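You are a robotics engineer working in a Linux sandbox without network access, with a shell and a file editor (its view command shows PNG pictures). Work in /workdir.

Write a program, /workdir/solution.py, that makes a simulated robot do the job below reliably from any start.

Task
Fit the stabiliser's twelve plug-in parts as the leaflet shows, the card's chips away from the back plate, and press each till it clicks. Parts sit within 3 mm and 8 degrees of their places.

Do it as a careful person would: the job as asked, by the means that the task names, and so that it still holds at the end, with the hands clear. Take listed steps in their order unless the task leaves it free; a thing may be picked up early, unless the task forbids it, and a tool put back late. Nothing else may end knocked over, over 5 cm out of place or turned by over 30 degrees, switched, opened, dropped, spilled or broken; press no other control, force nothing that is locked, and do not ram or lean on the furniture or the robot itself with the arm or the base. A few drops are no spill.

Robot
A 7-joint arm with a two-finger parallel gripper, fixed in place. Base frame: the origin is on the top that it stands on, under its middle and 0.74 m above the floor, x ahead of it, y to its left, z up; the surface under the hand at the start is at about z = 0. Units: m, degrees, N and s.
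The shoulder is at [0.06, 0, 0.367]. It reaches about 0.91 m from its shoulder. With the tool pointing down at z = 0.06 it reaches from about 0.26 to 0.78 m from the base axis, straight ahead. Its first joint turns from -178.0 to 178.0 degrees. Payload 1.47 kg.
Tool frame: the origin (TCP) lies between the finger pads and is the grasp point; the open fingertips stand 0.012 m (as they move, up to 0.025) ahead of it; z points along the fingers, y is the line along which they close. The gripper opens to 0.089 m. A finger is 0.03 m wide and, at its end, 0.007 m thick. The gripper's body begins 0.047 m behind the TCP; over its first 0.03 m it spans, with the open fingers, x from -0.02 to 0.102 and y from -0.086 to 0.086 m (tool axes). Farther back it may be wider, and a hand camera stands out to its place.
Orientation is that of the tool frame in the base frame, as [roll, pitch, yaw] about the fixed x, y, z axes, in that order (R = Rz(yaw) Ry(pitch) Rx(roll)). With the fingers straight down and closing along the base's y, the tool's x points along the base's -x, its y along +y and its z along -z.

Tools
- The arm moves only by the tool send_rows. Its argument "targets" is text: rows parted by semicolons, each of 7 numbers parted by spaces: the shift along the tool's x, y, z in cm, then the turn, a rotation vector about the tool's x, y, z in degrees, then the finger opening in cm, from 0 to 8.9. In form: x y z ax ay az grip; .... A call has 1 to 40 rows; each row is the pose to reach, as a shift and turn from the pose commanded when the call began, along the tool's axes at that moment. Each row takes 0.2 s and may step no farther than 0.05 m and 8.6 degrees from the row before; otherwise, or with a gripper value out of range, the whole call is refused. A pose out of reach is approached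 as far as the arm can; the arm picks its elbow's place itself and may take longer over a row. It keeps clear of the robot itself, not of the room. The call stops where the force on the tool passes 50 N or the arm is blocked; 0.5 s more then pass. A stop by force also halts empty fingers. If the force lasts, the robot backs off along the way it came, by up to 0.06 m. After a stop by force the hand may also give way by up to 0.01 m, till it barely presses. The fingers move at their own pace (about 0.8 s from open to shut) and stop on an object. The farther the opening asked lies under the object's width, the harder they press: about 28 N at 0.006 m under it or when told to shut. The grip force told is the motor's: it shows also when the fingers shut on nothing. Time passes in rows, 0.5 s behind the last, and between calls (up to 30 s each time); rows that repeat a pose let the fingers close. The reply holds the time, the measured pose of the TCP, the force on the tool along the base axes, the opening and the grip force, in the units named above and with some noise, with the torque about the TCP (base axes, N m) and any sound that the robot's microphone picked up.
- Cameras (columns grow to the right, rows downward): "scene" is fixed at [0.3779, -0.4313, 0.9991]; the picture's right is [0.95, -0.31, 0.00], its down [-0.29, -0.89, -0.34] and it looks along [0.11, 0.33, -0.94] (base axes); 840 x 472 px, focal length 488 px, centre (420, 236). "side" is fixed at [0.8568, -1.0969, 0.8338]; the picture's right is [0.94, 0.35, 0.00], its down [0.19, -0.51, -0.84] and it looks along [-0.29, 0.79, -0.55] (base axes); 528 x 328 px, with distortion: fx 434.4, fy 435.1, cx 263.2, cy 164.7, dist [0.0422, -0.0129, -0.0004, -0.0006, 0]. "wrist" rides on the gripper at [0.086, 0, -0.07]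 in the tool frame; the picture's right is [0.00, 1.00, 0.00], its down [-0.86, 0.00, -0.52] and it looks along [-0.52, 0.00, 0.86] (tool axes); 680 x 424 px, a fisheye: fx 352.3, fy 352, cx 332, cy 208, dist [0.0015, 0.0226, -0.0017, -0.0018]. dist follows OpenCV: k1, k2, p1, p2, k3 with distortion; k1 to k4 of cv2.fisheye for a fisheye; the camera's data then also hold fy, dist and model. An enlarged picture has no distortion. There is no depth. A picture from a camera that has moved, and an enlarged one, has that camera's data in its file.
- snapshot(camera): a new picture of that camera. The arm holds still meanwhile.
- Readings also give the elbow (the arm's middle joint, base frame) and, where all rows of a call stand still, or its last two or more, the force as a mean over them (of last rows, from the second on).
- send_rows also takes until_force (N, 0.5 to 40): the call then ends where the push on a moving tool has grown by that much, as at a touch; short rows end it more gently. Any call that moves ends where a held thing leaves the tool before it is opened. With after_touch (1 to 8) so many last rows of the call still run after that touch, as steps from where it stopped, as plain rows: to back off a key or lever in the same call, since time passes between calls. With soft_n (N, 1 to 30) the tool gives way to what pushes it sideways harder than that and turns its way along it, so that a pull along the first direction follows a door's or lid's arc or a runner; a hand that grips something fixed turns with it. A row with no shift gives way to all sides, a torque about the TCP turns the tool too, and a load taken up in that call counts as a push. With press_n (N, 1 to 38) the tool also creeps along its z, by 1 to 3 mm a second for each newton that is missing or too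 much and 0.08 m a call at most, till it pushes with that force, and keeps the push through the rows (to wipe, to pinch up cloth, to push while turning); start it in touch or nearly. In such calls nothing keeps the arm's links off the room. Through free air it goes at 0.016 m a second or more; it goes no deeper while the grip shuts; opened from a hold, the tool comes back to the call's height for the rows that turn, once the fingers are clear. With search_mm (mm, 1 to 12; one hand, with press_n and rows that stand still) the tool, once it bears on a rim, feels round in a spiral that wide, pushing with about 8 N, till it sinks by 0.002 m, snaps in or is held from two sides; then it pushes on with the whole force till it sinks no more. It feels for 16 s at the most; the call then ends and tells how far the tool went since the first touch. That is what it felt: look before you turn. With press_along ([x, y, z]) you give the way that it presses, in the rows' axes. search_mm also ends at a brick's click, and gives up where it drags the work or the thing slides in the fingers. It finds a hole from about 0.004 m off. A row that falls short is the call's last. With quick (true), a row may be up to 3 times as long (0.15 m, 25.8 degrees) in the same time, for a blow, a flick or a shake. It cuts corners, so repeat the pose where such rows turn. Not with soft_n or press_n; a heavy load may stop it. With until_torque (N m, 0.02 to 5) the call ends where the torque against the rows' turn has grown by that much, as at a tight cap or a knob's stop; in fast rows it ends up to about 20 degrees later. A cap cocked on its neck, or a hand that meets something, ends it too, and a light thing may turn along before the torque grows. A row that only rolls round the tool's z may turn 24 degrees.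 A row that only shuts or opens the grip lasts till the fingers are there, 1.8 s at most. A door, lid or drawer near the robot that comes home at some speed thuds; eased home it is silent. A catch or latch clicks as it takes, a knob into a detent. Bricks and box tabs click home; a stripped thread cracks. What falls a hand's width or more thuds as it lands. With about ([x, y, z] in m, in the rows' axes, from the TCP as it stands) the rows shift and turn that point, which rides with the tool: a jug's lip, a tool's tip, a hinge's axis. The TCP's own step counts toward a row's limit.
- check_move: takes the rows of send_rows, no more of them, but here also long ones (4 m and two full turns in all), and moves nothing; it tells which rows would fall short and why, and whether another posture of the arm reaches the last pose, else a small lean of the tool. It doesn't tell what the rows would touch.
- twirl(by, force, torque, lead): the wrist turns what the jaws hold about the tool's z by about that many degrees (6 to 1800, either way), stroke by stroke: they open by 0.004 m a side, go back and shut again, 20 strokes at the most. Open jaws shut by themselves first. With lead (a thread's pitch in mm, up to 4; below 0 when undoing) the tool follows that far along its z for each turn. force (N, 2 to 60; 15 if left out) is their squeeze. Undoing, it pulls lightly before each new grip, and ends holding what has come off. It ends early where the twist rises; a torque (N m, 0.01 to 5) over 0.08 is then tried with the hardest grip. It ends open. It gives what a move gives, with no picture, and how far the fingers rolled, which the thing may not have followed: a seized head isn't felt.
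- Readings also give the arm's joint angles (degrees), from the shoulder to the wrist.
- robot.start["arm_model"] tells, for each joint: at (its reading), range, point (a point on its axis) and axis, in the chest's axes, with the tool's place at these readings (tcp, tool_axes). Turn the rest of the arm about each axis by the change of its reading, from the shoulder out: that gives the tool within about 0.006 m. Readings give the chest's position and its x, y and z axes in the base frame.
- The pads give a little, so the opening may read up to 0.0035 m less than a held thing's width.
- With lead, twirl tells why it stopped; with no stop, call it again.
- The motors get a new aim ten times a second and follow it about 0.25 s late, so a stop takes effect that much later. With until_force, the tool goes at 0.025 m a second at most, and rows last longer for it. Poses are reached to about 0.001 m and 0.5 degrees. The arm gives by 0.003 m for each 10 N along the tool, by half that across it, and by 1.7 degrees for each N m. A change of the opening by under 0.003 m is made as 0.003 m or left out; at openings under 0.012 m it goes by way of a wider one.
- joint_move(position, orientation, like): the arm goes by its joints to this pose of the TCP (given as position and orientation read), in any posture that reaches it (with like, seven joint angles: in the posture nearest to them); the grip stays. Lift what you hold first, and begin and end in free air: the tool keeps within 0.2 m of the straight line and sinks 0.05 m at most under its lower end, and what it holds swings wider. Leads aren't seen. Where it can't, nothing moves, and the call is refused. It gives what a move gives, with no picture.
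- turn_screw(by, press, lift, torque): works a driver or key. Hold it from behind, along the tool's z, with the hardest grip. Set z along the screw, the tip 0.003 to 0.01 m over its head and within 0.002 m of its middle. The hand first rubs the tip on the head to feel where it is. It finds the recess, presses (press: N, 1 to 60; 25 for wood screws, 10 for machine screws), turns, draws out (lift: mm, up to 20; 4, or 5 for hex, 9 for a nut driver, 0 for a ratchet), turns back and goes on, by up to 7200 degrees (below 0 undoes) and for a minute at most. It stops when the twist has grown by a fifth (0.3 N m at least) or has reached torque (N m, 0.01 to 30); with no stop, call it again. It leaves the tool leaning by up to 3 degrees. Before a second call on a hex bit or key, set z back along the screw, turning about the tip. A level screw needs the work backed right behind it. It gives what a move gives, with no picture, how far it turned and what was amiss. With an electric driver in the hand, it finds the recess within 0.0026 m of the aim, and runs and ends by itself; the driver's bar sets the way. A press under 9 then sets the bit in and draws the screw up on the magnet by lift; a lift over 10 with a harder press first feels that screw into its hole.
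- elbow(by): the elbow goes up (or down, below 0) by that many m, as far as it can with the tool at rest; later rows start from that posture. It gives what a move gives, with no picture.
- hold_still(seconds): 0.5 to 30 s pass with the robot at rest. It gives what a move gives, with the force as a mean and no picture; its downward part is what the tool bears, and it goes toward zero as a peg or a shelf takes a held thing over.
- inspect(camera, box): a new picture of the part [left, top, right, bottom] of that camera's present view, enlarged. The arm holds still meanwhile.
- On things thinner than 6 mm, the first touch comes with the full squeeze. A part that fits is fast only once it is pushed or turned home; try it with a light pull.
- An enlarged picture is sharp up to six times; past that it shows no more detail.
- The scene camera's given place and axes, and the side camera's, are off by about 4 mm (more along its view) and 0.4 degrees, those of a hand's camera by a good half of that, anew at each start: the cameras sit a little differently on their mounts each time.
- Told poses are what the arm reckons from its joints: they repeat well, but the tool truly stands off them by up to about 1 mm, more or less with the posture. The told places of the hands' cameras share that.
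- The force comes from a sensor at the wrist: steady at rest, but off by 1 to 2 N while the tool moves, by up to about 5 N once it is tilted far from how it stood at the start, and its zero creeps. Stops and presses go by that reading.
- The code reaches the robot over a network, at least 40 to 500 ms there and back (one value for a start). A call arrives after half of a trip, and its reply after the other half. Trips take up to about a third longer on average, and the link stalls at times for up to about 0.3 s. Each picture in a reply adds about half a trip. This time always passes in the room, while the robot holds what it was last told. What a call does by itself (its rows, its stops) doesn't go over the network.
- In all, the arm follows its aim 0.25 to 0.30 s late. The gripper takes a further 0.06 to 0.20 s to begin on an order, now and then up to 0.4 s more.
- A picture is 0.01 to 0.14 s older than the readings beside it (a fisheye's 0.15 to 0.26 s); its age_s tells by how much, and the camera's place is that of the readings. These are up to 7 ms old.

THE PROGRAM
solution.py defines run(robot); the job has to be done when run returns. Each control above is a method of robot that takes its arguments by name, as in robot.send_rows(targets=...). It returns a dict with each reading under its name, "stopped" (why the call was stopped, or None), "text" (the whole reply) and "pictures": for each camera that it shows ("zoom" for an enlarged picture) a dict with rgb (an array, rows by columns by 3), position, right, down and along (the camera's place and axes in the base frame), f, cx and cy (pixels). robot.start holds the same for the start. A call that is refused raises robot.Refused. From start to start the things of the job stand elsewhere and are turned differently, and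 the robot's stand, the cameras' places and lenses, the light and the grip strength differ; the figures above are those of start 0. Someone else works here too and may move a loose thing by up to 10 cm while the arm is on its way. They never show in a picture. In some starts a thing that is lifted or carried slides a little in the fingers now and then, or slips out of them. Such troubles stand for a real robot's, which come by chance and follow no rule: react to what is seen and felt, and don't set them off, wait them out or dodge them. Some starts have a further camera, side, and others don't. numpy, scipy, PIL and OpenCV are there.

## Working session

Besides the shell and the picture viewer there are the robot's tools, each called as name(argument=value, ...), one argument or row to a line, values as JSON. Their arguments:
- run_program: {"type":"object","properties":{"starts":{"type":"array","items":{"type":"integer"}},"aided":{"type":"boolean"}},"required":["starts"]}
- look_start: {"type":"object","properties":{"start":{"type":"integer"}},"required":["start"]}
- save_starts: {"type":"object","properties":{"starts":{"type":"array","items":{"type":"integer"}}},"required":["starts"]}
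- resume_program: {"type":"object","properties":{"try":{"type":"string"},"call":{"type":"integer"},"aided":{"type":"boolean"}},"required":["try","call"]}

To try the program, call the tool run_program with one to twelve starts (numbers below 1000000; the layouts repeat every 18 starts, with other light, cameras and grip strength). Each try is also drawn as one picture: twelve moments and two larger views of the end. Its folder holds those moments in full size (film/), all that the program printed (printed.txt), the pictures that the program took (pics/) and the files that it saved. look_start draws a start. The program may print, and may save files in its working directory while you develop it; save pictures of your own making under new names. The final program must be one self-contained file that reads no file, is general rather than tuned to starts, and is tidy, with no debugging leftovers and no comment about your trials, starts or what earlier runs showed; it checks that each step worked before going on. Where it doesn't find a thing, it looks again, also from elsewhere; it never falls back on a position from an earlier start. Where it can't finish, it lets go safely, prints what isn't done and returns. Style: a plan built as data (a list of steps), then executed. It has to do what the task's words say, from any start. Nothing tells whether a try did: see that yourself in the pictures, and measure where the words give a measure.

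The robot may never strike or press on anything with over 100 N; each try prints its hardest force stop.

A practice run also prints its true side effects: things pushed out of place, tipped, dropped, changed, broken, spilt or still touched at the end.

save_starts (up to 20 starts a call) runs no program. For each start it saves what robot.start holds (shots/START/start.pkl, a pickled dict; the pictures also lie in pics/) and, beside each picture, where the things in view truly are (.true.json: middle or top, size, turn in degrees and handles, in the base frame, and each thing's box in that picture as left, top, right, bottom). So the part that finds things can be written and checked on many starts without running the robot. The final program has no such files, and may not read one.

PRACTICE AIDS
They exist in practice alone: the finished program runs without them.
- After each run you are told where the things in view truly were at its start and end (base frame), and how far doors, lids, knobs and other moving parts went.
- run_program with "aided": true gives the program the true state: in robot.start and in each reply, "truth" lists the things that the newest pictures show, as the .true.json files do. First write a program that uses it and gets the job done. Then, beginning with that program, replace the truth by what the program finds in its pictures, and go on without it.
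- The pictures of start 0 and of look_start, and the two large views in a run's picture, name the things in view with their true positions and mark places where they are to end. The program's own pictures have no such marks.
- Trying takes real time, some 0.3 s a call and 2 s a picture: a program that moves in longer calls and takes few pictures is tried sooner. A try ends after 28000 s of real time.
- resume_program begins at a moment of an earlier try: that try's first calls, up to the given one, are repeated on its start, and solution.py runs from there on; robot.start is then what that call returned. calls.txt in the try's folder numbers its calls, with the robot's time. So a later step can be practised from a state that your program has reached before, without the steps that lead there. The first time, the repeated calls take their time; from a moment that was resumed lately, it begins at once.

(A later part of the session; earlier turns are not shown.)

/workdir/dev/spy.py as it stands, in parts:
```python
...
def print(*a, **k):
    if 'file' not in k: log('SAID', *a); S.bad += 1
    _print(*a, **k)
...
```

run_program(
  starts=[221,222,223,224,225,226,227,228,229,230,231,232],
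)

```text
start 221: the program ran to its end; ended at 1157 s after 633 calls; force stops 0; side effects: none; picture: runs/048_start221/film.png
truly, at the start (base frame, m): blue relay middle [0.246, 0.366, 0.022], turned 41.0 degrees; orange relay middle [0.26, 0.301, 0.022], turned 145.0 degrees; black relay middle [0.326, 0.356, 0.022], turned 85.0 degrees; cartridge fuse middle [0.305, 0.24, 0.023], turned 0.0 degrees; cartridge fuse middle [0.235, 0.24, 0.023], turned 0.0 degrees; fuse cover middle [0.275, 0.15, 0.023], turned -93.0 degrees; control card middle [0.68, 0.326, 0.034], turned 0.0 degrees; green link block middle [0.7, 0.377, 0.018], turned -158.0 degrees; grey link block middle [0.508, 0.152, 0.018], turned 72.0 degrees; pilot lamp middle [0.568, 0.125, 0.019], turned 26.0 degrees; heat sink middle [0.617, 0.147, 0.016], turned -163.0 degrees; trimmer cap middle [0.726, 0.294, 0.019], turned -76.0 degrees; stabiliser chassis middle [0.49, 0.272, 0.036], turned 0.0 degrees; stabiliser job board middle [0.49, 0.26, 0.011], turned 0.0 degrees; stabiliser leaflet middle [0.49, 0.53, 0.133], turned 0.0 degrees
truly, at the end (base frame, m): blue relay middle [0.405, 0.276, 0.045], turned 180.0 degrees; orange relay middle [0.452, 0.276, 0.045], turned 1.0 degrees; black relay middle [0.499, 0.276, 0.045], turned -180.0 degrees; cartridge fuse middle [0.419, 0.225, 0.036], turned -180.0 degrees; cartridge fuse middle [0.418, 0.199, 0.037], turned 0.0 degrees; fuse cover middle [0.418, 0.212, 0.035], turned 0.0 degrees; control card middle [0.562, 0.279, 0.046], turned 0.0 degrees; green link block middle [0.485, 0.2, 0.035], turned 180.0 degrees; grey link block middle [0.532, 0.2, 0.035], turned 180.0 degrees; pilot lamp middle [0.482,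 0.235, 0.036], turned -13.0 degrees; heat sink middle [0.532, 0.24, 0.036], turned 180.0 degrees; trimmer cap middle [0.58, 0.21, 0.041], turned 55.0 degrees
All twelve parts are fitted.

start 222: the program ran to its end; ended at 1142 s after 657 calls; force stops 0; side effects: none; picture: runs/048_start222/film.png
truly, at the start (base frame, m): blue relay middle [0.503, -0.146, 0.022], turned -151.0 degrees; orange relay middle [0.742, -0.111, 0.022], turned 88.0 degrees; black relay middle [0.72, -0.273, 0.022], turned 84.0 degrees; cartridge fuse middle [0.695, -0.24, 0.023], turned -180.0 degrees; cartridge fuse middle [0.765, -0.24, 0.023], turned -180.0 degrees; fuse cover middle [0.663, -0.112, 0.023], turned -50.0 degrees; control card middle [0.32, -0.326, 0.034], turned -180.0 degrees; green link block middle [0.668, -0.273, 0.018], turned -134.0 degrees; grey link block middle [0.233, -0.368, 0.018], turned -107.0 degrees; pilot lamp middle [0.448, -0.146, 0.019], turned -96.0 degrees; heat sink middle [0.285, -0.384, 0.016], turned -156.0 degrees; trimmer cap middle [0.37, -0.111, 0.019], turned -16.0 degrees
truly, at the end (base frame, m): blue relay middle [0.595, -0.276, 0.045], turned 0.0 degrees; orange relay middle [0.548, -0.276, 0.045], turned 0.0 degrees; black relay middle [0.501, -0.276, 0.045], turned 0.0 degrees; cartridge fuse middle [0.582, -0.225, 0.036], turned -180.0 degrees; cartridge fuse middle [0.582, -0.199, 0.037], turned 0.0 degrees; fuse cover middle [0.582, -0.212, 0.035], turned -180.0 degrees; control card middle [0.438, -0.279, 0.046], turned 180.0 degrees; green link block middle [0.515, -0.2, 0.035], turned 180.0 degrees; grey link block middle [0.468, -0.2, 0.035], turned -180.0 degrees; pilot lamp middle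 [0.518, -0.235, 0.036], turned -101.0 degrees; heat sink middle [0.468, -0.24, 0.036], turned 0.0 degrees; trimmer cap middle [0.42, -0.21, 0.041], turned -93.0 degrees
All twelve parts are fitted.

start 223: the program ran to its end; ended at 2439 s after 1147 calls; force stops 1, the hardest at 50 N; side effects: none; picture: runs/048_start223/film.png
truly, at the start (base frame, m): blue relay middle [0.53, 0.408, 0.022], turned -63.0 degrees; orange relay middle [0.725, 0.338, 0.022], turned -164.0 degrees; black relay middle [0.625, 0.309, 0.022], turned -56.0 degrees; cartridge fuse middle [0.59, 0.392, 0.023], turned -135.0 degrees; cartridge fuse middle [0.64, 0.442, 0.023], turned -135.0 degrees; fuse cover middle [0.437, 0.42, 0.023], turned 146.0 degrees; control card middle [0.386, 0.066, 0.034], turned -135.0 degrees; green link block middle [0.385, 0.131, 0.018], turned -60.0 degrees; grey link block middle [0.248, 0.168, 0.018], turned 175.0 degrees; pilot lamp middle [0.295, 0.263, 0.019], turned -56.0 degrees; heat sink middle [0.334, -0.015, 0.016], turned -163.0 degrees; trimmer cap middle [0.233, 0.217, 0.019], turned -119.0 degrees; stabiliser job board middle [0.474, 0.247, 0.011], turned -135.0 degrees; stabiliser chassis middle [0.482, 0.239, 0.036], turned -135.0 degrees
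truly, at the end (base frame, m): blue relay middle [0.546, 0.296, 0.045], turned 45.0 degrees; orange relay middle [0.512, 0.263, 0.045], turned 45.0 degrees; black relay middle [0.479, 0.23, 0.045], turned 45.0 degrees; cartridge fuse middle [0.5, 0.323, 0.037], turned 45.0 degrees; cartridge fuse middle [0.482, 0.342, 0.036], turned 45.0 degrees; fuse cover middle [0.491, 0.333, 0.035], turned 135.0 degrees; control card middle [0.437, 0.183, 0.047], turned -135.0 degrees; green link block middle [0.435, 0.294, 0.035], turned -135.0 degrees; grey link block middle [0.402, 0.26, 0.035], turned -135.0 degrees; pilot lamp middle [0.462, 0.271, 0.036], turned -47.0 degrees; heat sink middle [0.43, 0.232, 0.036], turned -135.0 degrees; trimmer cap middle [0.375, 0.219, 0.041], turned -126.0 degrees
rear fuse: it slipped out of the fingers
rear fuse: the fingers did not close on it
grey link block: it no longer lies where it was seen
heat sink: it slipped out of the fingers
heat sink: it does not click home
heat sink: the fingers met something on their way down
heat sink: the camera cannot get there
heat sink: the camera cannot get there
All twelve parts are fitted.

start 224: the program did not end by itself; ended at 599 s after 277 calls; force stops 0; side effects: none; picture: runs/048_start224/film.png
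truly, at the start (base frame, m): blue relay middle [0.342, 0.13, 0.022], turned 142.0 degrees; orange relay middle [0.211, 0.315, 0.03], turned 0.0 degrees; black relay middle [0.339, 0.292, 0.022], turned 145.0 degrees; cartridge fuse middle [0.305, 0.24, 0.023], turned 0.0 degrees; cartridge fuse middle [0.235, 0.24, 0.023], turned 0.0 degrees; fuse cover middle [0.274, 0.16, 0.023], turned -46.0 degrees; control card middle [0.68, 0.326, 0.034], turned 0.0 degrees; green link block middle [0.703, 0.4, 0.018], turned -12.0 degrees; grey link block middle [0.592, 0.135, 0.018], turned 123.0 degrees; pilot lamp middle [0.658, 0.091, 0.013], turned -96.0 degrees; heat sink middle [0.484, 0.143, 0.016], turned 118.0 degrees; trimmer cap middle [0.74, 0.334, 0.019], turned 68.0 degrees; stabiliser chassis middle [0.49, 0.272, 0.036], turned 0.0 degrees; stabiliser leaflet middle [0.487, 0.527, 0.133], turned 0.0 degrees; stabiliser job board middle [0.49, 0.26, 0.011], turned 0.0 degrees
truly, at the end (base frame, m): blue relay middle [0.405, 0.276, 0.045], turned 0.0 degrees; orange relay middle [0.452, 0.276, 0.045], turned 180.0 degrees; black relay middle [0.496, 0.217, 0.038], turned 90.0 degrees; cartridge fuse middle [0.305, 0.24, 0.023], turned 0.0 degrees; cartridge fuse middle [0.235, 0.24, 0.023], turned 0.0 degrees; fuse cover middle [0.274, 0.16, 0.023], turned -46.0 degrees; control card middle [0.68, 0.326, 0.034], turned 0.0 degrees; green link block middle [0.703, 0.4, 0.018], turned -12.0 degrees; grey link block middle [0.592, 0.135, 0.018], turned 123.0 degrees; pilot lamp middle [0.658, 0.091, 0.013], turned -96.0 degrees; heat sink middle [0.484, 0.143, 0.016], turned 118.0 degrees; trimmer cap middle [0.74, 0.334, 0.019], turned 68.0 degrees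; stabiliser chassis middle [0.49, 0.272, 0.036], turned 0.0 degrees; stabiliser job board middle [0.49, 0.26, 0.011], turned 0.0 degrees; stabiliser leaflet middle [0.487, 0.527, 0.133], turned 0.0 degrees
orange relay: it no longer lies where it was seen
black relay: it slipped out of the fingers
black relay: it slipped out of the fingers

start 225: the program ran to its end; ended at 1721 s after 909 calls; force stops 0; side effects: none; picture: runs/048_start225/film.png
truly, at the start (base frame, m): blue relay middle [0.272, 0.144, 0.022], turned 166.0 degrees; orange relay middle [0.25, 0.329, 0.022], turned -175.0 degrees; black relay middle [0.311, 0.369, 0.018], turned 90.0 degrees; cartridge fuse middle [0.305, 0.19, 0.023], turned 0.0 degrees; cartridge fuse middle [0.235, 0.19, 0.023], turned 0.0 degrees; fuse cover middle [0.384, 0.08, 0.023], turned 172.0 degrees; control card middle [0.68, 0.276, 0.034], turned 0.0 degrees; green link block middle [0.67, 0.31, 0.018], turned -43.0 degrees; grey link block middle [0.734, 0.339, 0.018], turned -118.0 degrees; pilot lamp middle [0.626, 0.074, 0.019], turned -140.0 degrees; heat sink middle [0.769, 0.285, 0.016], turned -59.0 degrees; trimmer cap middle [0.757, 0.197, 0.019], turned 141.0 degrees; stabiliser chassis middle [0.49, 0.222, 0.036], turned 0.0 degrees; stabiliser job board middle [0.49, 0.21, 0.011], turned 0.0 degrees; stabiliser leaflet middle [0.49, 0.48, 0.133], turned 0.0 degrees
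truly, at the end (base frame, m): blue relay middle [0.405, 0.226, 0.045], turned -1.0 degrees; orange relay middle [0.452, 0.226, 0.045], turned 0.0 degrees; black relay middle [0.499, 0.225, 0.046], turned 0.0 degrees; cartridge fuse middle [0.418, 0.149, 0.036], turned 0.0 degrees; cartridge fuse middle [0.418, 0.175, 0.036], turned 180.0 degrees; fuse cover middle [0.418, 0.162, 0.035], turned 180.0 degrees; control card middle [0.562, 0.229, 0.046], turned 0.0 degrees; green link block middle [0.485, 0.15, 0.035], turned -180.0 degrees; grey link block middle [0.532, 0.15, 0.035], turned 180.0 degrees; pilot lamp middle [0.482, 0.185, 0.036], turned -96.0 degrees; heat sink middle [0.532, 0.19, 0.036], turned 0.0 degrees; trimmer cap middle [0.58, 0.16, 0.041], turned -25.0 degrees
orange relay: it does not go into its socket
green link block: the fingers met something on their way down
green link block: the fingers met something on their way down
All twelve parts are fitted.

start 226: the program ran to its end; ended at 1403 s after 792 calls; force stops 0; side effects: none; picture: runs/048_start226/film.png
truly, at the start (base frame, m): blue relay middle [0.286, 0.239, 0.022], turned 50.0 degrees; orange relay middle [0.169, 0.448, 0.022], turned 21.0 degrees; black relay middle [0.419, 0.449, 0.022], turned 73.0 degrees; cartridge fuse middle [0.255, 0.29, 0.023], turned 0.0 degrees; cartridge fuse middle [0.185, 0.29, 0.023], turned 0.0 degrees; fuse cover middle [0.262, 0.172, 0.023], turned -173.0 degrees; control card middle [0.63, 0.376, 0.034], turned 0.0 degrees; green link block middle [0.495, 0.444, 0.018], turned 104.0 degrees; grey link block middle [0.67, 0.43, 0.018], turned -171.0 degrees; pilot lamp middle [0.727, 0.242, 0.019], turned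 -126.0 degrees; heat sink middle [0.59, 0.227, 0.016], turned 167.0 degrees; trimmer cap middle [0.649, 0.232, 0.019], turned -86.0 degrees; stabiliser chassis middle [0.44, 0.322, 0.036], turned 0.0 degrees; stabiliser job board middle [0.44, 0.31, 0.011], turned 0.0 degrees; stabiliser leaflet middle [0.44, 0.58, 0.133], turned 0.0 degrees
truly, at the end (base frame, m): blue relay middle [0.355, 0.326, 0.045], turned 180.0 degrees; orange relay middle [0.402, 0.326, 0.045], turned -180.0 degrees; black relay middle [0.449, 0.326, 0.045], turned 180.0 degrees; cartridge fuse middle [0.368, 0.275, 0.036], turned 180.0 degrees; cartridge fuse middle [0.368, 0.249, 0.036], turned 180.0 degrees; fuse cover middle [0.368, 0.262, 0.035], turned -90.0 degrees; control card middle [0.512, 0.329, 0.046], turned 0.0 degrees; green link block middle [0.435, 0.25, 0.035], turned 180.0 degrees; grey link block middle [0.482, 0.25, 0.035], turned 0.0 degrees; pilot lamp middle [0.432, 0.285, 0.036], turned 26.0 degrees; heat sink middle [0.482, 0.29, 0.036], turned 0.0 degrees; trimmer cap middle [0.53, 0.26, 0.041], turned -179.0 degrees
black relay: it slipped out of the fingers
black relay: the fingers did not close on it
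All twelve parts are fitted.

start 227: the program did not end by itself; ended at 972 s after 496 calls; force stops 0; side effects: none; picture: runs/048_start227/film.png
truly, at the start (base frame, m): blue relay middle [0.41, 0.126, 0.022], turned 99.0 degrees; orange relay middle [0.39, 0.165, 0.022], turned -16.0 degrees; black relay middle [0.476, 0.114, 0.022], turned 64.0 degrees; cartridge fuse middle [0.385, 0.025, 0.023], turned -45.0 degrees; cartridge fuse middle [0.336, 0.074, 0.023], turned -45.0 degrees; fuse cover middle [0.331, -0.023, 0.023], turned -45.0 degrees; control card middle [0.712, -0.179, 0.034], turned -45.0 degrees; green link block middle [0.673, -0.197, 0.018], turned 37.0 degrees; grey link block middle [0.72, -0.229, 0.018], turned 126.0 degrees; pilot lamp middle [0.563, -0.321, 0.019], turned -100.0 degrees; heat sink middle [0.504, -0.256, 0.016], turned -14.0 degrees; trimmer cap middle [0.609, -0.309, 0.019], turned -116.0 degrees; stabiliser job board middle [0.53, -0.092, 0.011], turned -45.0 degrees; stabiliser chassis middle [0.539, -0.083, 0.036], turned -45.0 degrees
truly, at the end (base frame, m): blue relay middle [0.482, -0.02, 0.045], turned 135.0 degrees; orange relay middle [0.515, -0.054, 0.045], turned -45.0 degrees; black relay middle [0.548, -0.087, 0.045], turned 135.0 degrees; cartridge fuse middle [0.455, -0.066, 0.036], turned 135.0 degrees; cartridge fuse middle [0.436, -0.084, 0.036], turned 135.0 degrees; fuse cover middle [0.446, -0.075, 0.035], turned 45.0 degrees; control card middle [0.595, -0.129, 0.046], turned -45.0 degrees; green link block middle [0.485, -0.131, 0.035], turned 135.0 degrees; grey link block middle [0.392, -0.289, 0.012], turned -127.0 degrees; pilot lamp middle [0.56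, -0.323, 0.019], turned -148.0 degrees; heat sink middle [0.504, -0.256, 0.016], turned -14.0 degrees; trimmer cap middle [0.609, -0.309, 0.019], turned -116.0 degrees; stabiliser job board middle [0.53, -0.092, 0.011], turned -45.0 degrees; stabiliser chassis middle [0.539, -0.083, 0.036], turned -45.0 degrees
orange relay: it slipped out of the fingers

start 228: the program ran to its end; ended at 1027 s after 611 calls; force stops 0; side effects: none; picture: runs/048_start228/film.png
truly, at the start (base frame, m): blue relay middle [0.251, 0.161, 0.022], turned 95.0 degrees; orange relay middle [0.171, 0.28, 0.022], turned -176.0 degrees; black relay middle [0.289, 0.334, 0.022], turned -71.0 degrees; cartridge fuse middle [0.255, 0.24, 0.023], turned 0.0 degrees; cartridge fuse middle [0.185, 0.24, 0.023], turned 0.0 degrees; fuse cover middle [0.169, 0.386, 0.023], turned -13.0 degrees; control card middle [0.63, 0.326, 0.034], turned 0.0 degrees; green link block middle [0.626, 0.361, 0.018], turned -16.0 degrees; grey link block middle [0.537, 0.115, 0.018], turned 35.0 degrees; pilot lamp middle [0.633, 0.123, 0.019], turned 93.0 degrees; heat sink middle [0.729, 0.241, 0.016], turned -16.0 degrees; trimmer cap middle [0.714, 0.328, 0.019], turned -176.0 degrees; stabiliser chassis middle [0.44, 0.272, 0.036], turned 0.0 degrees; stabiliser job board middle [0.44, 0.26, 0.011], turned 0.0 degrees
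truly, at the end (base frame, m): blue relay middle [0.355, 0.276, 0.045], turned 0.0 degrees; orange relay middle [0.402, 0.276, 0.045], turned 180.0 degrees; black relay middle [0.449, 0.276, 0.045], turned -180.0 degrees; cartridge fuse middle [0.368, 0.225, 0.036], turned 0.0 degrees; cartridge fuse middle [0.368, 0.199, 0.037], turned 180.0 degrees; fuse cover middle [0.368, 0.212, 0.035], turned 90.0 degrees; control card middle [0.512, 0.279, 0.046], turned 0.0 degrees; green link block middle [0.435, 0.2, 0.035], turned -179.0 degrees; grey link block middle [0.482, 0.2, 0.035], turned 0.0 degrees; pilot lamp middle [0.432, 0.235, 0.036], turned 117.0 degrees; heat sink middle [0.482, 0.24, 0.036], turned 0.0 degrees; trimmer cap middle [0.53, 0.21, 0.041], turned -179.0 degrees
All twelve parts are fitted.

start 229: the program ran to its end; ended at 1224 s after 633 calls; force stops 0; side effects: none; picture: runs/048_start229/film.png
truly, at the start (base frame, m): blue relay middle [0.211, 0.355, 0.022], turned 116.0 degrees; orange relay middle [0.201, 0.436, 0.022], turned 56.0 degrees; black relay middle [0.273, 0.343, 0.022], turned 137.0 degrees; cartridge fuse middle [0.255, 0.29, 0.023], turned 0.0 degrees; cartridge fuse middle [0.185, 0.29, 0.023], turned 0.0 degrees; fuse cover middle [0.269, 0.192, 0.023], turned 121.0 degrees; control card middle [0.63, 0.376, 0.034], turned 0.0 degrees; green link block middle [0.595, 0.436, 0.018], turned -62.0 degrees; grey link block middle [0.63, 0.164, 0.018], turned -133.0 degrees; pilot lamp middle [0.59, 0.171, 0.019], turned 57.0 degrees; heat sink middle [0.674, 0.43, 0.016], turned 2.0 degrees; trimmer cap middle [0.497, 0.193, 0.019], turned -38.0 degrees; stabiliser job board middle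 [0.44, 0.31, 0.011], turned 0.0 degrees; stabiliser chassis middle [0.44, 0.322, 0.036], turned 0.0 degrees
truly, at the end (base frame, m): blue relay middle [0.355, 0.326, 0.045], turned -179.0 degrees; orange relay middle [0.402, 0.327, 0.045], turned 180.0 degrees; black relay middle [0.45, 0.327, 0.045], turned -179.0 degrees; cartridge fuse middle [0.368, 0.275, 0.036], turned 0.0 degrees; cartridge fuse middle [0.368, 0.249, 0.036], turned 180.0 degrees; fuse cover middle [0.368, 0.262, 0.035], turned 180.0 degrees; control card middle [0.512, 0.329, 0.046], turned 0.0 degrees; green link block middle [0.435, 0.25, 0.035], turned 180.0 degrees; grey link block middle [0.482, 0.25, 0.035], turned 0.0 degrees; pilot lamp middle [0.432, 0.285, 0.036], turned -110.0 degrees; heat sink middle [0.482, 0.29, 0.036], turned -180.0 degrees; trimmer cap middle [0.53, 0.26, 0.041], turned 142.0 degrees
black relay: it slipped out of the fingers
All twelve parts are fitted.

start 230: the program ran to its end; ended at 1079 s after 637 calls; force stops 1, the hardest at 50 N; side effects: none; picture: runs/048_start230/film.png
truly, at the start (base frame, m): blue relay middle [0.166, 0.372, 0.022], turned 144.0 degrees; orange relay middle [0.196, 0.304, 0.022], turned 26.0 degrees; black relay middle [0.27, 0.28, 0.022], turned 56.0 degrees; cartridge fuse middle [0.255, 0.24, 0.023], turned 0.0 degrees; cartridge fuse middle [0.185, 0.24, 0.023], turned 0.0 degrees; fuse cover middle [0.268, 0.136, 0.023], turned -111.0 degrees; control card middle [0.63, 0.326, 0.034], turned 0.0 degrees; green link block middle [0.622, 0.393, 0.018], turned 12.0 degrees; grey link block middle [0.555, 0.124, 0.018], turned 14.0 degrees; pilot lamp middle [0.709, 0.378, 0.019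], turned -95.0 degrees; heat sink middle [0.613, 0.156, 0.016], turned 75.0 degrees; trimmer cap middle [0.692, 0.31, 0.019], turned -18.0 degrees; stabiliser job board middle [0.44, 0.26, 0.011], turned 0.0 degrees; stabiliser chassis middle [0.44, 0.272, 0.036], turned 0.0 degrees
truly, at the end (base frame, m): blue relay middle [0.355, 0.276, 0.045], turned 0.0 degrees; orange relay middle [0.402, 0.276, 0.045], turned 1.0 degrees; black relay middle [0.449, 0.276, 0.045], turned 180.0 degrees; cartridge fuse middle [0.368, 0.225, 0.036], turned 0.0 degrees; cartridge fuse middle [0.368, 0.199, 0.037], turned 180.0 degrees; fuse cover middle [0.368, 0.212, 0.035], turned -90.0 degrees; control card middle [0.512, 0.279, 0.046], turned 0.0 degrees; green link block middle [0.435, 0.2, 0.035], turned 180.0 degrees; grey link block middle [0.482, 0.2, 0.035], turned -180.0 degrees; pilot lamp middle [0.432, 0.235, 0.036], turned -155.0 degrees; heat sink middle [0.482, 0.24, 0.036], turned 0.0 degrees; trimmer cap middle [0.53, 0.21, 0.041], turned 115.0 degrees
All twelve parts are fitted.

start 231: the program ran to its end; ended at 1240 s after 663 calls; force stops 0; side effects: none; picture: runs/048_start231/film.png
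truly, at the start (base frame, m): blue relay middle [0.219, 0.386, 0.022], turned 105.0 degrees; orange relay middle [0.257, 0.442, 0.022], turned 52.0 degrees; black relay middle [0.319, 0.446, 0.022], turned 45.0 degrees; cartridge fuse middle [0.305, 0.29, 0.023], turned 0.0 degrees; cartridge fuse middle [0.235, 0.29, 0.023], turned 0.0 degrees; fuse cover middle [0.322, 0.204, 0.023], turned 0.0 degrees; control card middle [0.68, 0.376, 0.034], turned 0.0 degrees; green link block middle [0.698, 0.452, 0.018], turned 140.0 degrees; grey link block middle [0.646, 0.128, 0.012], turned 37.0 degrees; pilot lamp middle [0.382, 0.198, 0.019], turned 174.0 degrees; heat sink middle [0.592, 0.195, 0.016], turned -176.0 degrees; trimmer cap middle [0.65, 0.217, 0.019], turned -46.0 degrees; stabiliser leaflet middle [0.49, 0.58, 0.133], turned 0.0 degrees; stabiliser chassis middle [0.49, 0.322, 0.036], turned 0.0 degrees; stabiliser job board middle [0.49, 0.31, 0.011], turned 0.0 degrees
truly, at the end (base frame, m): blue relay middle [0.405, 0.326, 0.045], turned 0.0 degrees; orange relay middle [0.452, 0.326, 0.045], turned 0.0 degrees; black relay middle [0.499, 0.326, 0.045], turned -180.0 degrees; cartridge fuse middle [0.418, 0.275, 0.036], turned 0.0 degrees; cartridge fuse middle [0.418, 0.249, 0.036], turned 180.0 degrees; fuse cover middle [0.418, 0.262, 0.035], turned 90.0 degrees; control card middle [0.562, 0.329, 0.046], turned 0.0 degrees; green link block middle [0.485, 0.25, 0.035], turned 180.0 degrees; grey link block middle [0.532, 0.25, 0.035], turned 180.0 degrees; pilot lamp middle [0.482, 0.285, 0.036], turned -42.0 degrees; heat sink middle [0.532, 0.29, 0.036], turned 0.0 degrees; trimmer cap middle [0.58, 0.26, 0.041], turned -92.0 degrees
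All twelve parts are fitted.

start 232: the program ran to its end; ended at 1378 s after 703 calls; force stops 0; side effects: none; picture: runs/048_start232/film.png
truly, at the start (base frame, m): blue relay middle [0.207, 0.347, 0.022], turned 11.0 degrees; orange relay middle [0.411, 0.148, 0.022], turned 49.0 degrees; black relay middle [0.333, 0.315, 0.022], turned 97.0 degrees; cartridge fuse middle [0.305, 0.24, 0.023], turned 0.0 degrees; cartridge fuse middle [0.235, 0.24, 0.023], turned 0.0 degrees; fuse cover middle [0.321, 0.157, 0.023], turned 31.0 degrees; control card middle [0.68, 0.326, 0.034], turned 0.0 degrees; green link block middle [0.618, 0.426, 0.012], turned 179.0 degrees; grey link block middle [0.734, 0.387, 0.018], turned -159.0 degrees; pilot lamp middle [0.749, 0.289, 0.019], turned 69.0 degrees; heat sink middle [0.62, 0.143, 0.016], turned 40.0 degrees; trimmer cap middle [0.729, 0.229, 0.019], turned 107.0 degrees; stabiliser chassis middle [0.49, 0.272, 0.036], turned 0.0 degrees; stabiliser leaflet middle [0.49, 0.53, 0.133], turned 0.0 degrees; stabiliser job board middle [0.49, 0.26, 0.011], turned 0.0 degrees
truly, at the end (base frame, m): blue relay middle [0.405, 0.276, 0.045], turned 0.0 degrees; orange relay middle [0.452, 0.276, 0.045], turned 180.0 degrees; black relay middle [0.499, 0.276, 0.045], turned 180.0 degrees; cartridge fuse middle [0.418, 0.225, 0.036], turned 0.0 degrees; cartridge fuse middle [0.418, 0.199, 0.036], turned 180.0 degrees; fuse cover middle [0.418, 0.212, 0.035], turned 90.0 degrees; control card middle [0.562, 0.279, 0.046], turned 0.0 degrees; green link block middle [0.485, 0.2, 0.035], turned -180.0 degrees; grey link block middle [0.532, 0.2, 0.035], turned -180.0 degrees; pilot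 lamp middle [0.482, 0.235, 0.036], turned 65.0 degrees; heat sink middle [0.532, 0.24, 0.036], turned -180.0 degrees; trimmer cap middle [0.58, 0.21, 0.041], turned -4.0 degrees
green link block: it slipped out of the fingers
All twelve parts are fitted.
```

```bash
cd /workdir; for s in 224 227; do echo == $s; ls runs/048_start$s; cat runs/048_start$s/printed.txt; tail -5 runs/048_start$s/calls.txt | cut -c1-250; ls -l --time-style=full-iso runs/048_start$s/pics | tail -3; ls -l --time-style=full-iso runs/048_start$s/*.*; done; free -m; dmesg 2>/dev/null | tail; cat /sys/fs/cgroup/memory.events /sys/fs/cgroup/memory.max /sys/fs/cgroup/memory.peak 2>/dev/null
```

```text
== 224
calls.txt
film
film.png
pics
printed.txt
solution.py
orange relay: it no longer lies where it was seen
black relay: it slipped out of the fingers
black relay: it slipped out of the fingers
273 589.2 s inspect
274 594.7 s send_rows
275 596.5 s joint_move
276 597.9 s hold_still
277 598.3 s inspect
-rw-r--r-- 1 agent agent 751008 1970-01-01 00:00:00.000000000 +0000 313_zoom.png
-rw-r--r-- 1 agent agent    199 1970-01-01 00:00:00.000000000 +0000 317_zoom.json
-rw-r--r-- 1 agent agent 751303 1970-01-01 00:00:00.000000000 +0000 317_zoom.png
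-rw-r--r-- 1 agent agent    5858 1970-01-01 00:00:00.000000000 +0000 runs/048_start224/calls.txt
-rw-r--r-- 1 agent agent 1601815 1970-01-01 00:00:00.000000000 +0000 runs/048_start224/film.png
-rw-r--r-- 1 agent agent     136 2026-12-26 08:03:04.836871269 +0000 runs/048_start224/printed.txt
-rw-r--r-- 1 agent agent  109419 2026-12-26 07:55:11.902236719 +0000 runs/048_start224/solution.py
== 227
calls.txt
film
film.png
pics
printed.txt
solution.py
orange relay: it slipped out of the fingers
492 965.7 s hold_still
493 965.9 s inspect
494 970.5 s send_rows
495 971.8 s hold_still
496 972.0 s inspect
-rw-r--r-- 1 agent agent 475030 1970-01-01 00:00:00.000000000 +0000 543_zoom.png
-rw-r--r-- 1 agent agent    200 1970-01-01 00:00:00.000000000 +0000 546_zoom.json
-rw-r--r-- 1 agent agent 475046 1970-01-01 00:00:00.000000000 +0000 546_zoom.png
-rw-r--r-- 1 agent agent   10647 1970-01-01 00:00:00.000000000 +0000 runs/048_start227/calls.txt
-rw-r--r-- 1 agent agent 1515631 1970-01-01 00:00:00.000000000 +0000 runs/048_start227/film.png
-rw-r--r-- 1 agent agent      44 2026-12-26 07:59:31.248862260 +0000 runs/048_start227/printed.txt
-rw-r--r-- 1 agent agent  109419 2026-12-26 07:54:58.934200334 +0000 runs/048_start227/solution.py
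               total        used        free      shared  buff/cache   available
Mem:            3984         395        3432          13         400        3589
Swap:              0           0           0
```

View /workdir/runs/048_start224/film.png

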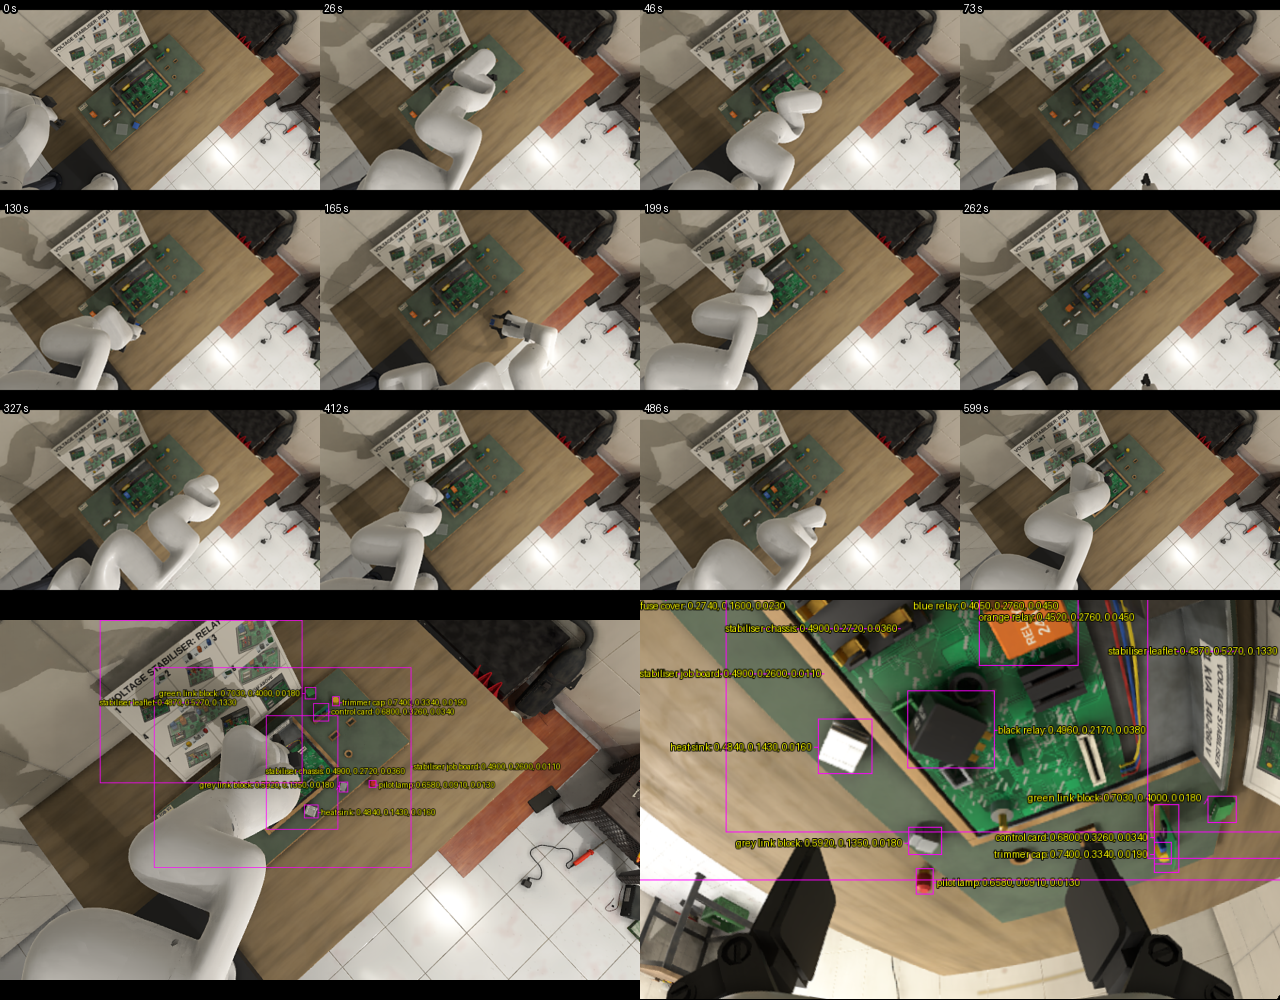

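run_program(
  starts=[223,224,225,227],
)

```text
start 223: the program ran to its end; ended at 1448 s after 731 calls; force stops 0; side effects: none; picture: runs/049_start223/film.png
truly, at the start (base frame, m): blue relay middle [0.53, 0.408, 0.022], turned -63.0 degrees; orange relay middle [0.725, 0.338, 0.022], turned -164.0 degrees; black relay middle [0.625, 0.309, 0.022], turned -56.0 degrees; cartridge fuse middle [0.59, 0.392, 0.023], turned -135.0 degrees; cartridge fuse middle [0.64, 0.442, 0.023], turned -135.0 degrees; fuse cover middle [0.437, 0.42, 0.023], turned 146.0 degrees; control card middle [0.386, 0.066, 0.034], turned -135.0 degrees; green link block middle [0.385, 0.131, 0.018], turned -60.0 degrees; grey link block middle [0.248, 0.168, 0.018], turned 175.0 degrees; pilot lamp middle [0.295, 0.263, 0.019], turned -56.0 degrees; heat sink middle [0.334, -0.015, 0.016], turned -163.0 degrees; trimmer cap middle [0.233, 0.217, 0.019], turned -119.0 degrees; stabiliser job board middle [0.474, 0.247, 0.011], turned -135.0 degrees; stabiliser chassis middle [0.482, 0.239, 0.036], turned -135.0 degrees
truly, at the end (base frame, m): blue relay middle [0.545, 0.296, 0.045], turned 44.0 degrees; orange relay middle [0.511, 0.263, 0.045], turned 45.0 degrees; black relay middle [0.478, 0.23, 0.045], turned -135.0 degrees; cartridge fuse middle [0.5, 0.323, 0.037], turned -135.0 degrees; cartridge fuse middle [0.481, 0.342, 0.036], turned -135.0 degrees; fuse cover middle [0.49, 0.332, 0.035], turned 135.0 degrees; control card middle [0.436, 0.183, 0.046], turned -135.0 degrees; green link block middle [0.434, 0.293, 0.035], turned 45.0 degrees; grey link block middle [0.401, 0.26, 0.035], turned -135.0 degrees; pilot lamp middle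 [0.461, 0.271, 0.036], turned -18.0 degrees; heat sink middle [0.43, 0.232, 0.036], turned 45.0 degrees; trimmer cap middle [0.374, 0.219, 0.041], turned -137.0 degrees
grey link block: it slipped out of the fingers
heat sink: it slipped out of the fingers
All twelve parts are fitted.

start 224: the program ran to its end; ended at 1325 s after 647 calls; force stops 0; side effects: none; picture: runs/049_start224/film.png
truly, at the start (base frame, m): blue relay middle [0.342, 0.13, 0.022], turned 142.0 degrees; orange relay middle [0.211, 0.315, 0.03], turned 0.0 degrees; black relay middle [0.339, 0.292, 0.022], turned 145.0 degrees; cartridge fuse middle [0.305, 0.24, 0.023], turned 0.0 degrees; cartridge fuse middle [0.235, 0.24, 0.023], turned 0.0 degrees; fuse cover middle [0.274, 0.16, 0.023], turned -46.0 degrees; control card middle [0.68, 0.326, 0.034], turned 0.0 degrees; green link block middle [0.703, 0.4, 0.018], turned -12.0 degrees; grey link block middle [0.592, 0.135, 0.018], turned 123.0 degrees; pilot lamp middle [0.658, 0.091, 0.013], turned -96.0 degrees; heat sink middle [0.484, 0.143, 0.016], turned 118.0 degrees; trimmer cap middle [0.74, 0.334, 0.019], turned 68.0 degrees; stabiliser chassis middle [0.49, 0.272, 0.036], turned 0.0 degrees; stabiliser leaflet middle [0.487, 0.527, 0.133], turned 0.0 degrees; stabiliser job board middle [0.49, 0.26, 0.011], turned 0.0 degrees
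truly, at the end (base frame, m): blue relay middle [0.405, 0.276, 0.045], turned 0.0 degrees; orange relay middle [0.452, 0.277, 0.045], turned 0.0 degrees; black relay middle [0.499, 0.277, 0.045], turned 0.0 degrees; cartridge fuse middle [0.419, 0.225, 0.036], turned 0.0 degrees; cartridge fuse middle [0.419, 0.199, 0.037], turned 0.0 degrees; fuse cover middle [0.418, 0.212, 0.035], turned 0.0 degrees; control card middle [0.562, 0.279, 0.046], turned 0.0 degrees; green link block middle [0.485, 0.2, 0.035], turned -180.0 degrees; grey link block middle [0.532, 0.2, 0.035], turned 0.0 degrees; pilot lamp middle [0.482, 0.235, 0.036], turned -90.0 degrees; heat sink middle [0.532, 0.24, 0.036], turned 180.0 degrees; trimmer cap middle [0.58, 0.21, 0.041], turned 57.0 degrees
control card: it slipped out of the fingers
grey link block: the fingers did not close on it
All twelve parts are fitted.

start 225: the program ran to its end; ended at 1388 s after 763 calls; force stops 0; side effects: none; picture: runs/049_start225/film.png
truly, at the start (base frame, m): blue relay middle [0.272, 0.144, 0.022], turned 166.0 degrees; orange relay middle [0.25, 0.329, 0.022], turned -175.0 degrees; black relay middle [0.311, 0.369, 0.018], turned 90.0 degrees; cartridge fuse middle [0.305, 0.19, 0.023], turned 0.0 degrees; cartridge fuse middle [0.235, 0.19, 0.023], turned 0.0 degrees; fuse cover middle [0.384, 0.08, 0.023], turned 172.0 degrees; control card middle [0.68, 0.276, 0.034], turned 0.0 degrees; green link block middle [0.67, 0.31, 0.018], turned -43.0 degrees; grey link block middle [0.734, 0.339, 0.018], turned -118.0 degrees; pilot lamp middle [0.626, 0.074, 0.019], turned -140.0 degrees; heat sink middle [0.769, 0.285, 0.016], turned -59.0 degrees; trimmer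 cap middle [0.757, 0.197, 0.019], turned 141.0 degrees; stabiliser chassis middle [0.49, 0.222, 0.036], turned 0.0 degrees; stabiliser job board middle [0.49, 0.21, 0.011], turned 0.0 degrees; stabiliser leaflet middle [0.49, 0.48, 0.133], turned 0.0 degrees
truly, at the end (base frame, m): blue relay middle [0.405, 0.226, 0.045], turned 0.0 degrees; orange relay middle [0.452, 0.226, 0.045], turned 0.0 degrees; black relay middle [0.499, 0.227, 0.046], turned 0.0 degrees; cartridge fuse middle [0.418, 0.149, 0.036], turned 0.0 degrees; cartridge fuse middle [0.418, 0.175, 0.036], turned 180.0 degrees; fuse cover middle [0.418, 0.162, 0.035], turned -180.0 degrees; control card middle [0.562, 0.229, 0.046], turned 0.0 degrees; green link block middle [0.485, 0.15, 0.035], turned 180.0 degrees; grey link block middle [0.532, 0.15, 0.035], turned 180.0 degrees; pilot lamp middle [0.482, 0.185, 0.036], turned 119.0 degrees; heat sink middle [0.532, 0.19, 0.036], turned 0.0 degrees; trimmer cap middle [0.58, 0.16, 0.041], turned -2.0 degrees
orange relay: it slipped out of the fingers
All twelve parts are fitted.

start 227: the program ran to its end; ended at 1264 s after 668 calls; force stops 0; side effects: none; picture: runs/049_start227/film.png
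truly, at the start (base frame, m): blue relay middle [0.41, 0.126, 0.022], turned 99.0 degrees; orange relay middle [0.39, 0.165, 0.022], turned -16.0 degrees; black relay middle [0.476, 0.114, 0.022], turned 64.0 degrees; cartridge fuse middle [0.385, 0.025, 0.023], turned -45.0 degrees; cartridge fuse middle [0.336, 0.074, 0.023], turned -45.0 degrees; fuse cover middle [0.331, -0.023, 0.023], turned -45.0 degrees; control card middle [0.712, -0.179, 0.034], turned -45.0 degrees; green link block middle [0.673, -0.197, 0.018], turned 37.0 degrees; grey link block middle [0.72, -0.229, 0.018], turned 126.0 degrees; pilot lamp middle [0.563, -0.321, 0.019], turned -100.0 degrees; heat sink middle [0.504, -0.256, 0.016], turned -14.0 degrees; trimmer cap middle [0.609, -0.309, 0.019], turned -116.0 degrees; stabiliser job board middle [0.53, -0.092, 0.011], turned -45.0 degrees; stabiliser chassis middle [0.539, -0.083, 0.036], turned -45.0 degrees
truly, at the end (base frame, m): blue relay middle [0.482, -0.02, 0.045], turned 135.0 degrees; orange relay middle [0.515, -0.054, 0.045], turned -45.0 degrees; black relay middle [0.548, -0.087, 0.045], turned 135.0 degrees; cartridge fuse middle [0.454, -0.065, 0.036], turned 135.0 degrees; cartridge fuse middle [0.436, -0.084, 0.036], turned 135.0 degrees; fuse cover middle [0.445, -0.075, 0.035], turned 45.0 degrees; control card middle [0.594, -0.129, 0.046], turned -45.0 degrees; green link block middle [0.484, -0.131, 0.035], turned 135.0 degrees; grey link block middle [0.517, -0.164, 0.035], turned 135.0 degrees; pilot lamp middle [0.507, -0.104, 0.036], turned -161.0 degrees; heat sink middle [0.546, -0.136, 0.036], turned 135.0 degrees; trimmer cap middle [0.558, -0.191, 0.041], turned 162.0 degrees
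blue relay: it slipped out of the fingers
All twelve parts are fitted.
```

```bash
cd /workdir; head -22 runs/049_start224/mem.txt; python3 - <<'E'
import glob,re,collections
for f in sorted(glob.glob('/workdir/runs/049*/mem.txt')):
    d=collections.defaultdict(lambda:[0,0,0])
    for l in open(f):
        v=re.findall(r'\d+',l); name=l.split()[1]
        if name=='start': continue
        b,r,h=map(int,v[-3:]); x=d[name]; x[0]=max(x[0],h-b); x[1]=max(x[1],h); x[2]=max(x[2],r)
    print(f[-20:],dict(d))
E
awk '{print $1,$2,$3,$4,$5}' runs/049_start224/mem.txt | grep next_move
```

```text
0 start (86, 88)
6 find_chassis 90 (120, 131)
26 board_views 120 (177, 177)
26 balance 194 (142, 194)
36 overview 182 (188, 188)
36 balance 188 (188, 188)
36 landmarks 188 (188, 188)
44 overview 188 (188, 188)
44 landmarks 188 (188, 188)
44 search 188 (186, 264)
51 study 186 (195, 195)
51 next_move 195 (233, 514)
61 pick 233 (233, 233)
70 put_down 233 (233, 233)
77 study 233 (233, 233)
77 next_move 233 (234, 516)
87 pick 234 (234, 234)
101 insert 234 (234, 234)
107 study 234 (234, 234)
107 next_move 234 (258, 540)
115 pick 258 (258, 258)
129 insert 258 (258, 258)
049_start223/mem.txt {'find_chassis': [40, 130, 118], 'board_views': [60, 178, 178], 'balance': [1, 197, 197], 'overview': [10, 363, 363], 'landmarks': [18, 363, 363], 'search': [90, 427, 357], 'study': [85, 408, 363], 'next_move': [319, 649, 363], 'pick': [28, 363, 363], 'put_down': [5, 363, 363], 'insert': [0, 352, 352], 'missing': [0, 335, 335]}
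049_start224/mem.txt {'find_chassis': [41, 131, 120], 'board_views': [57, 177, 177], 'balance': [0, 194, 188], 'overview': [6, 345, 345], 'landmarks': [0, 345, 345], 'search': [76, 412, 347], 'study': [92, 409, 347], 'next_move': [323, 632, 345], 'pick': [66, 372, 345], 'put_down': [5, 319, 319], 'insert': [0, 345, 345], 'missing': [0, 327, 327]}
049_start225/mem.txt {'find_chassis': [43, 133, 120], 'board_views': [58, 178, 178], 'balance': [0, 195, 195], 'overview': [17, 218, 218], 'landmarks': [19, 222, 222], 'search': [103, 311, 237], 'study': [60, 409, 366], 'next_move': [353, 623, 366], 'pick': [28, 366, 366], 'put_down': [0, 357, 357], 'insert': [0, 366, 366], 'missing': [0, 327, 327]}
049_start227/mem.txt {'find_chassis': [41, 131, 118], 'board_views': [57, 175, 175], 'balance': [1, 194, 185], 'overview': [2, 228, 228], 'landmarks': [0, 228, 228], 'search': [66, 270, 204], 'study': [60, 410, 366], 'next_move': [349, 624, 366], 'pick': [21, 366, 366], 'put_down': [0, 352, 352], 'insert': [0, 366, 366], 'missing': [0, 327, 327]}
51 next_move 195 (233, 514)
77 next_move 233 (234, 516)
107 next_move 234 (258, 540)
135 next_move 258 (262, 544)
160 next_move 255 (271, 553)
189 next_move 271 (302, 415)
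214 next_move 302 (311, 425)
242 next_move 311 (325, 624)
277 next_move 325 (325, 325)
305 next_move 309 (314, 540)
326 next_move 314 (314, 314)
366 next_move 314 (319, 517)
392 next_move 319 (329, 530)
424 next_move 329 (329, 519)
455 next_move 347 (300, 549)
476 next_move 345 (345, 535)
508 next_move 345 (300, 505)
537 next_move 306 (306, 629)
565 next_move 338 (306, 632)
585 next_move 322 (306, 622)
618 next_move 337 (306, 521)
```

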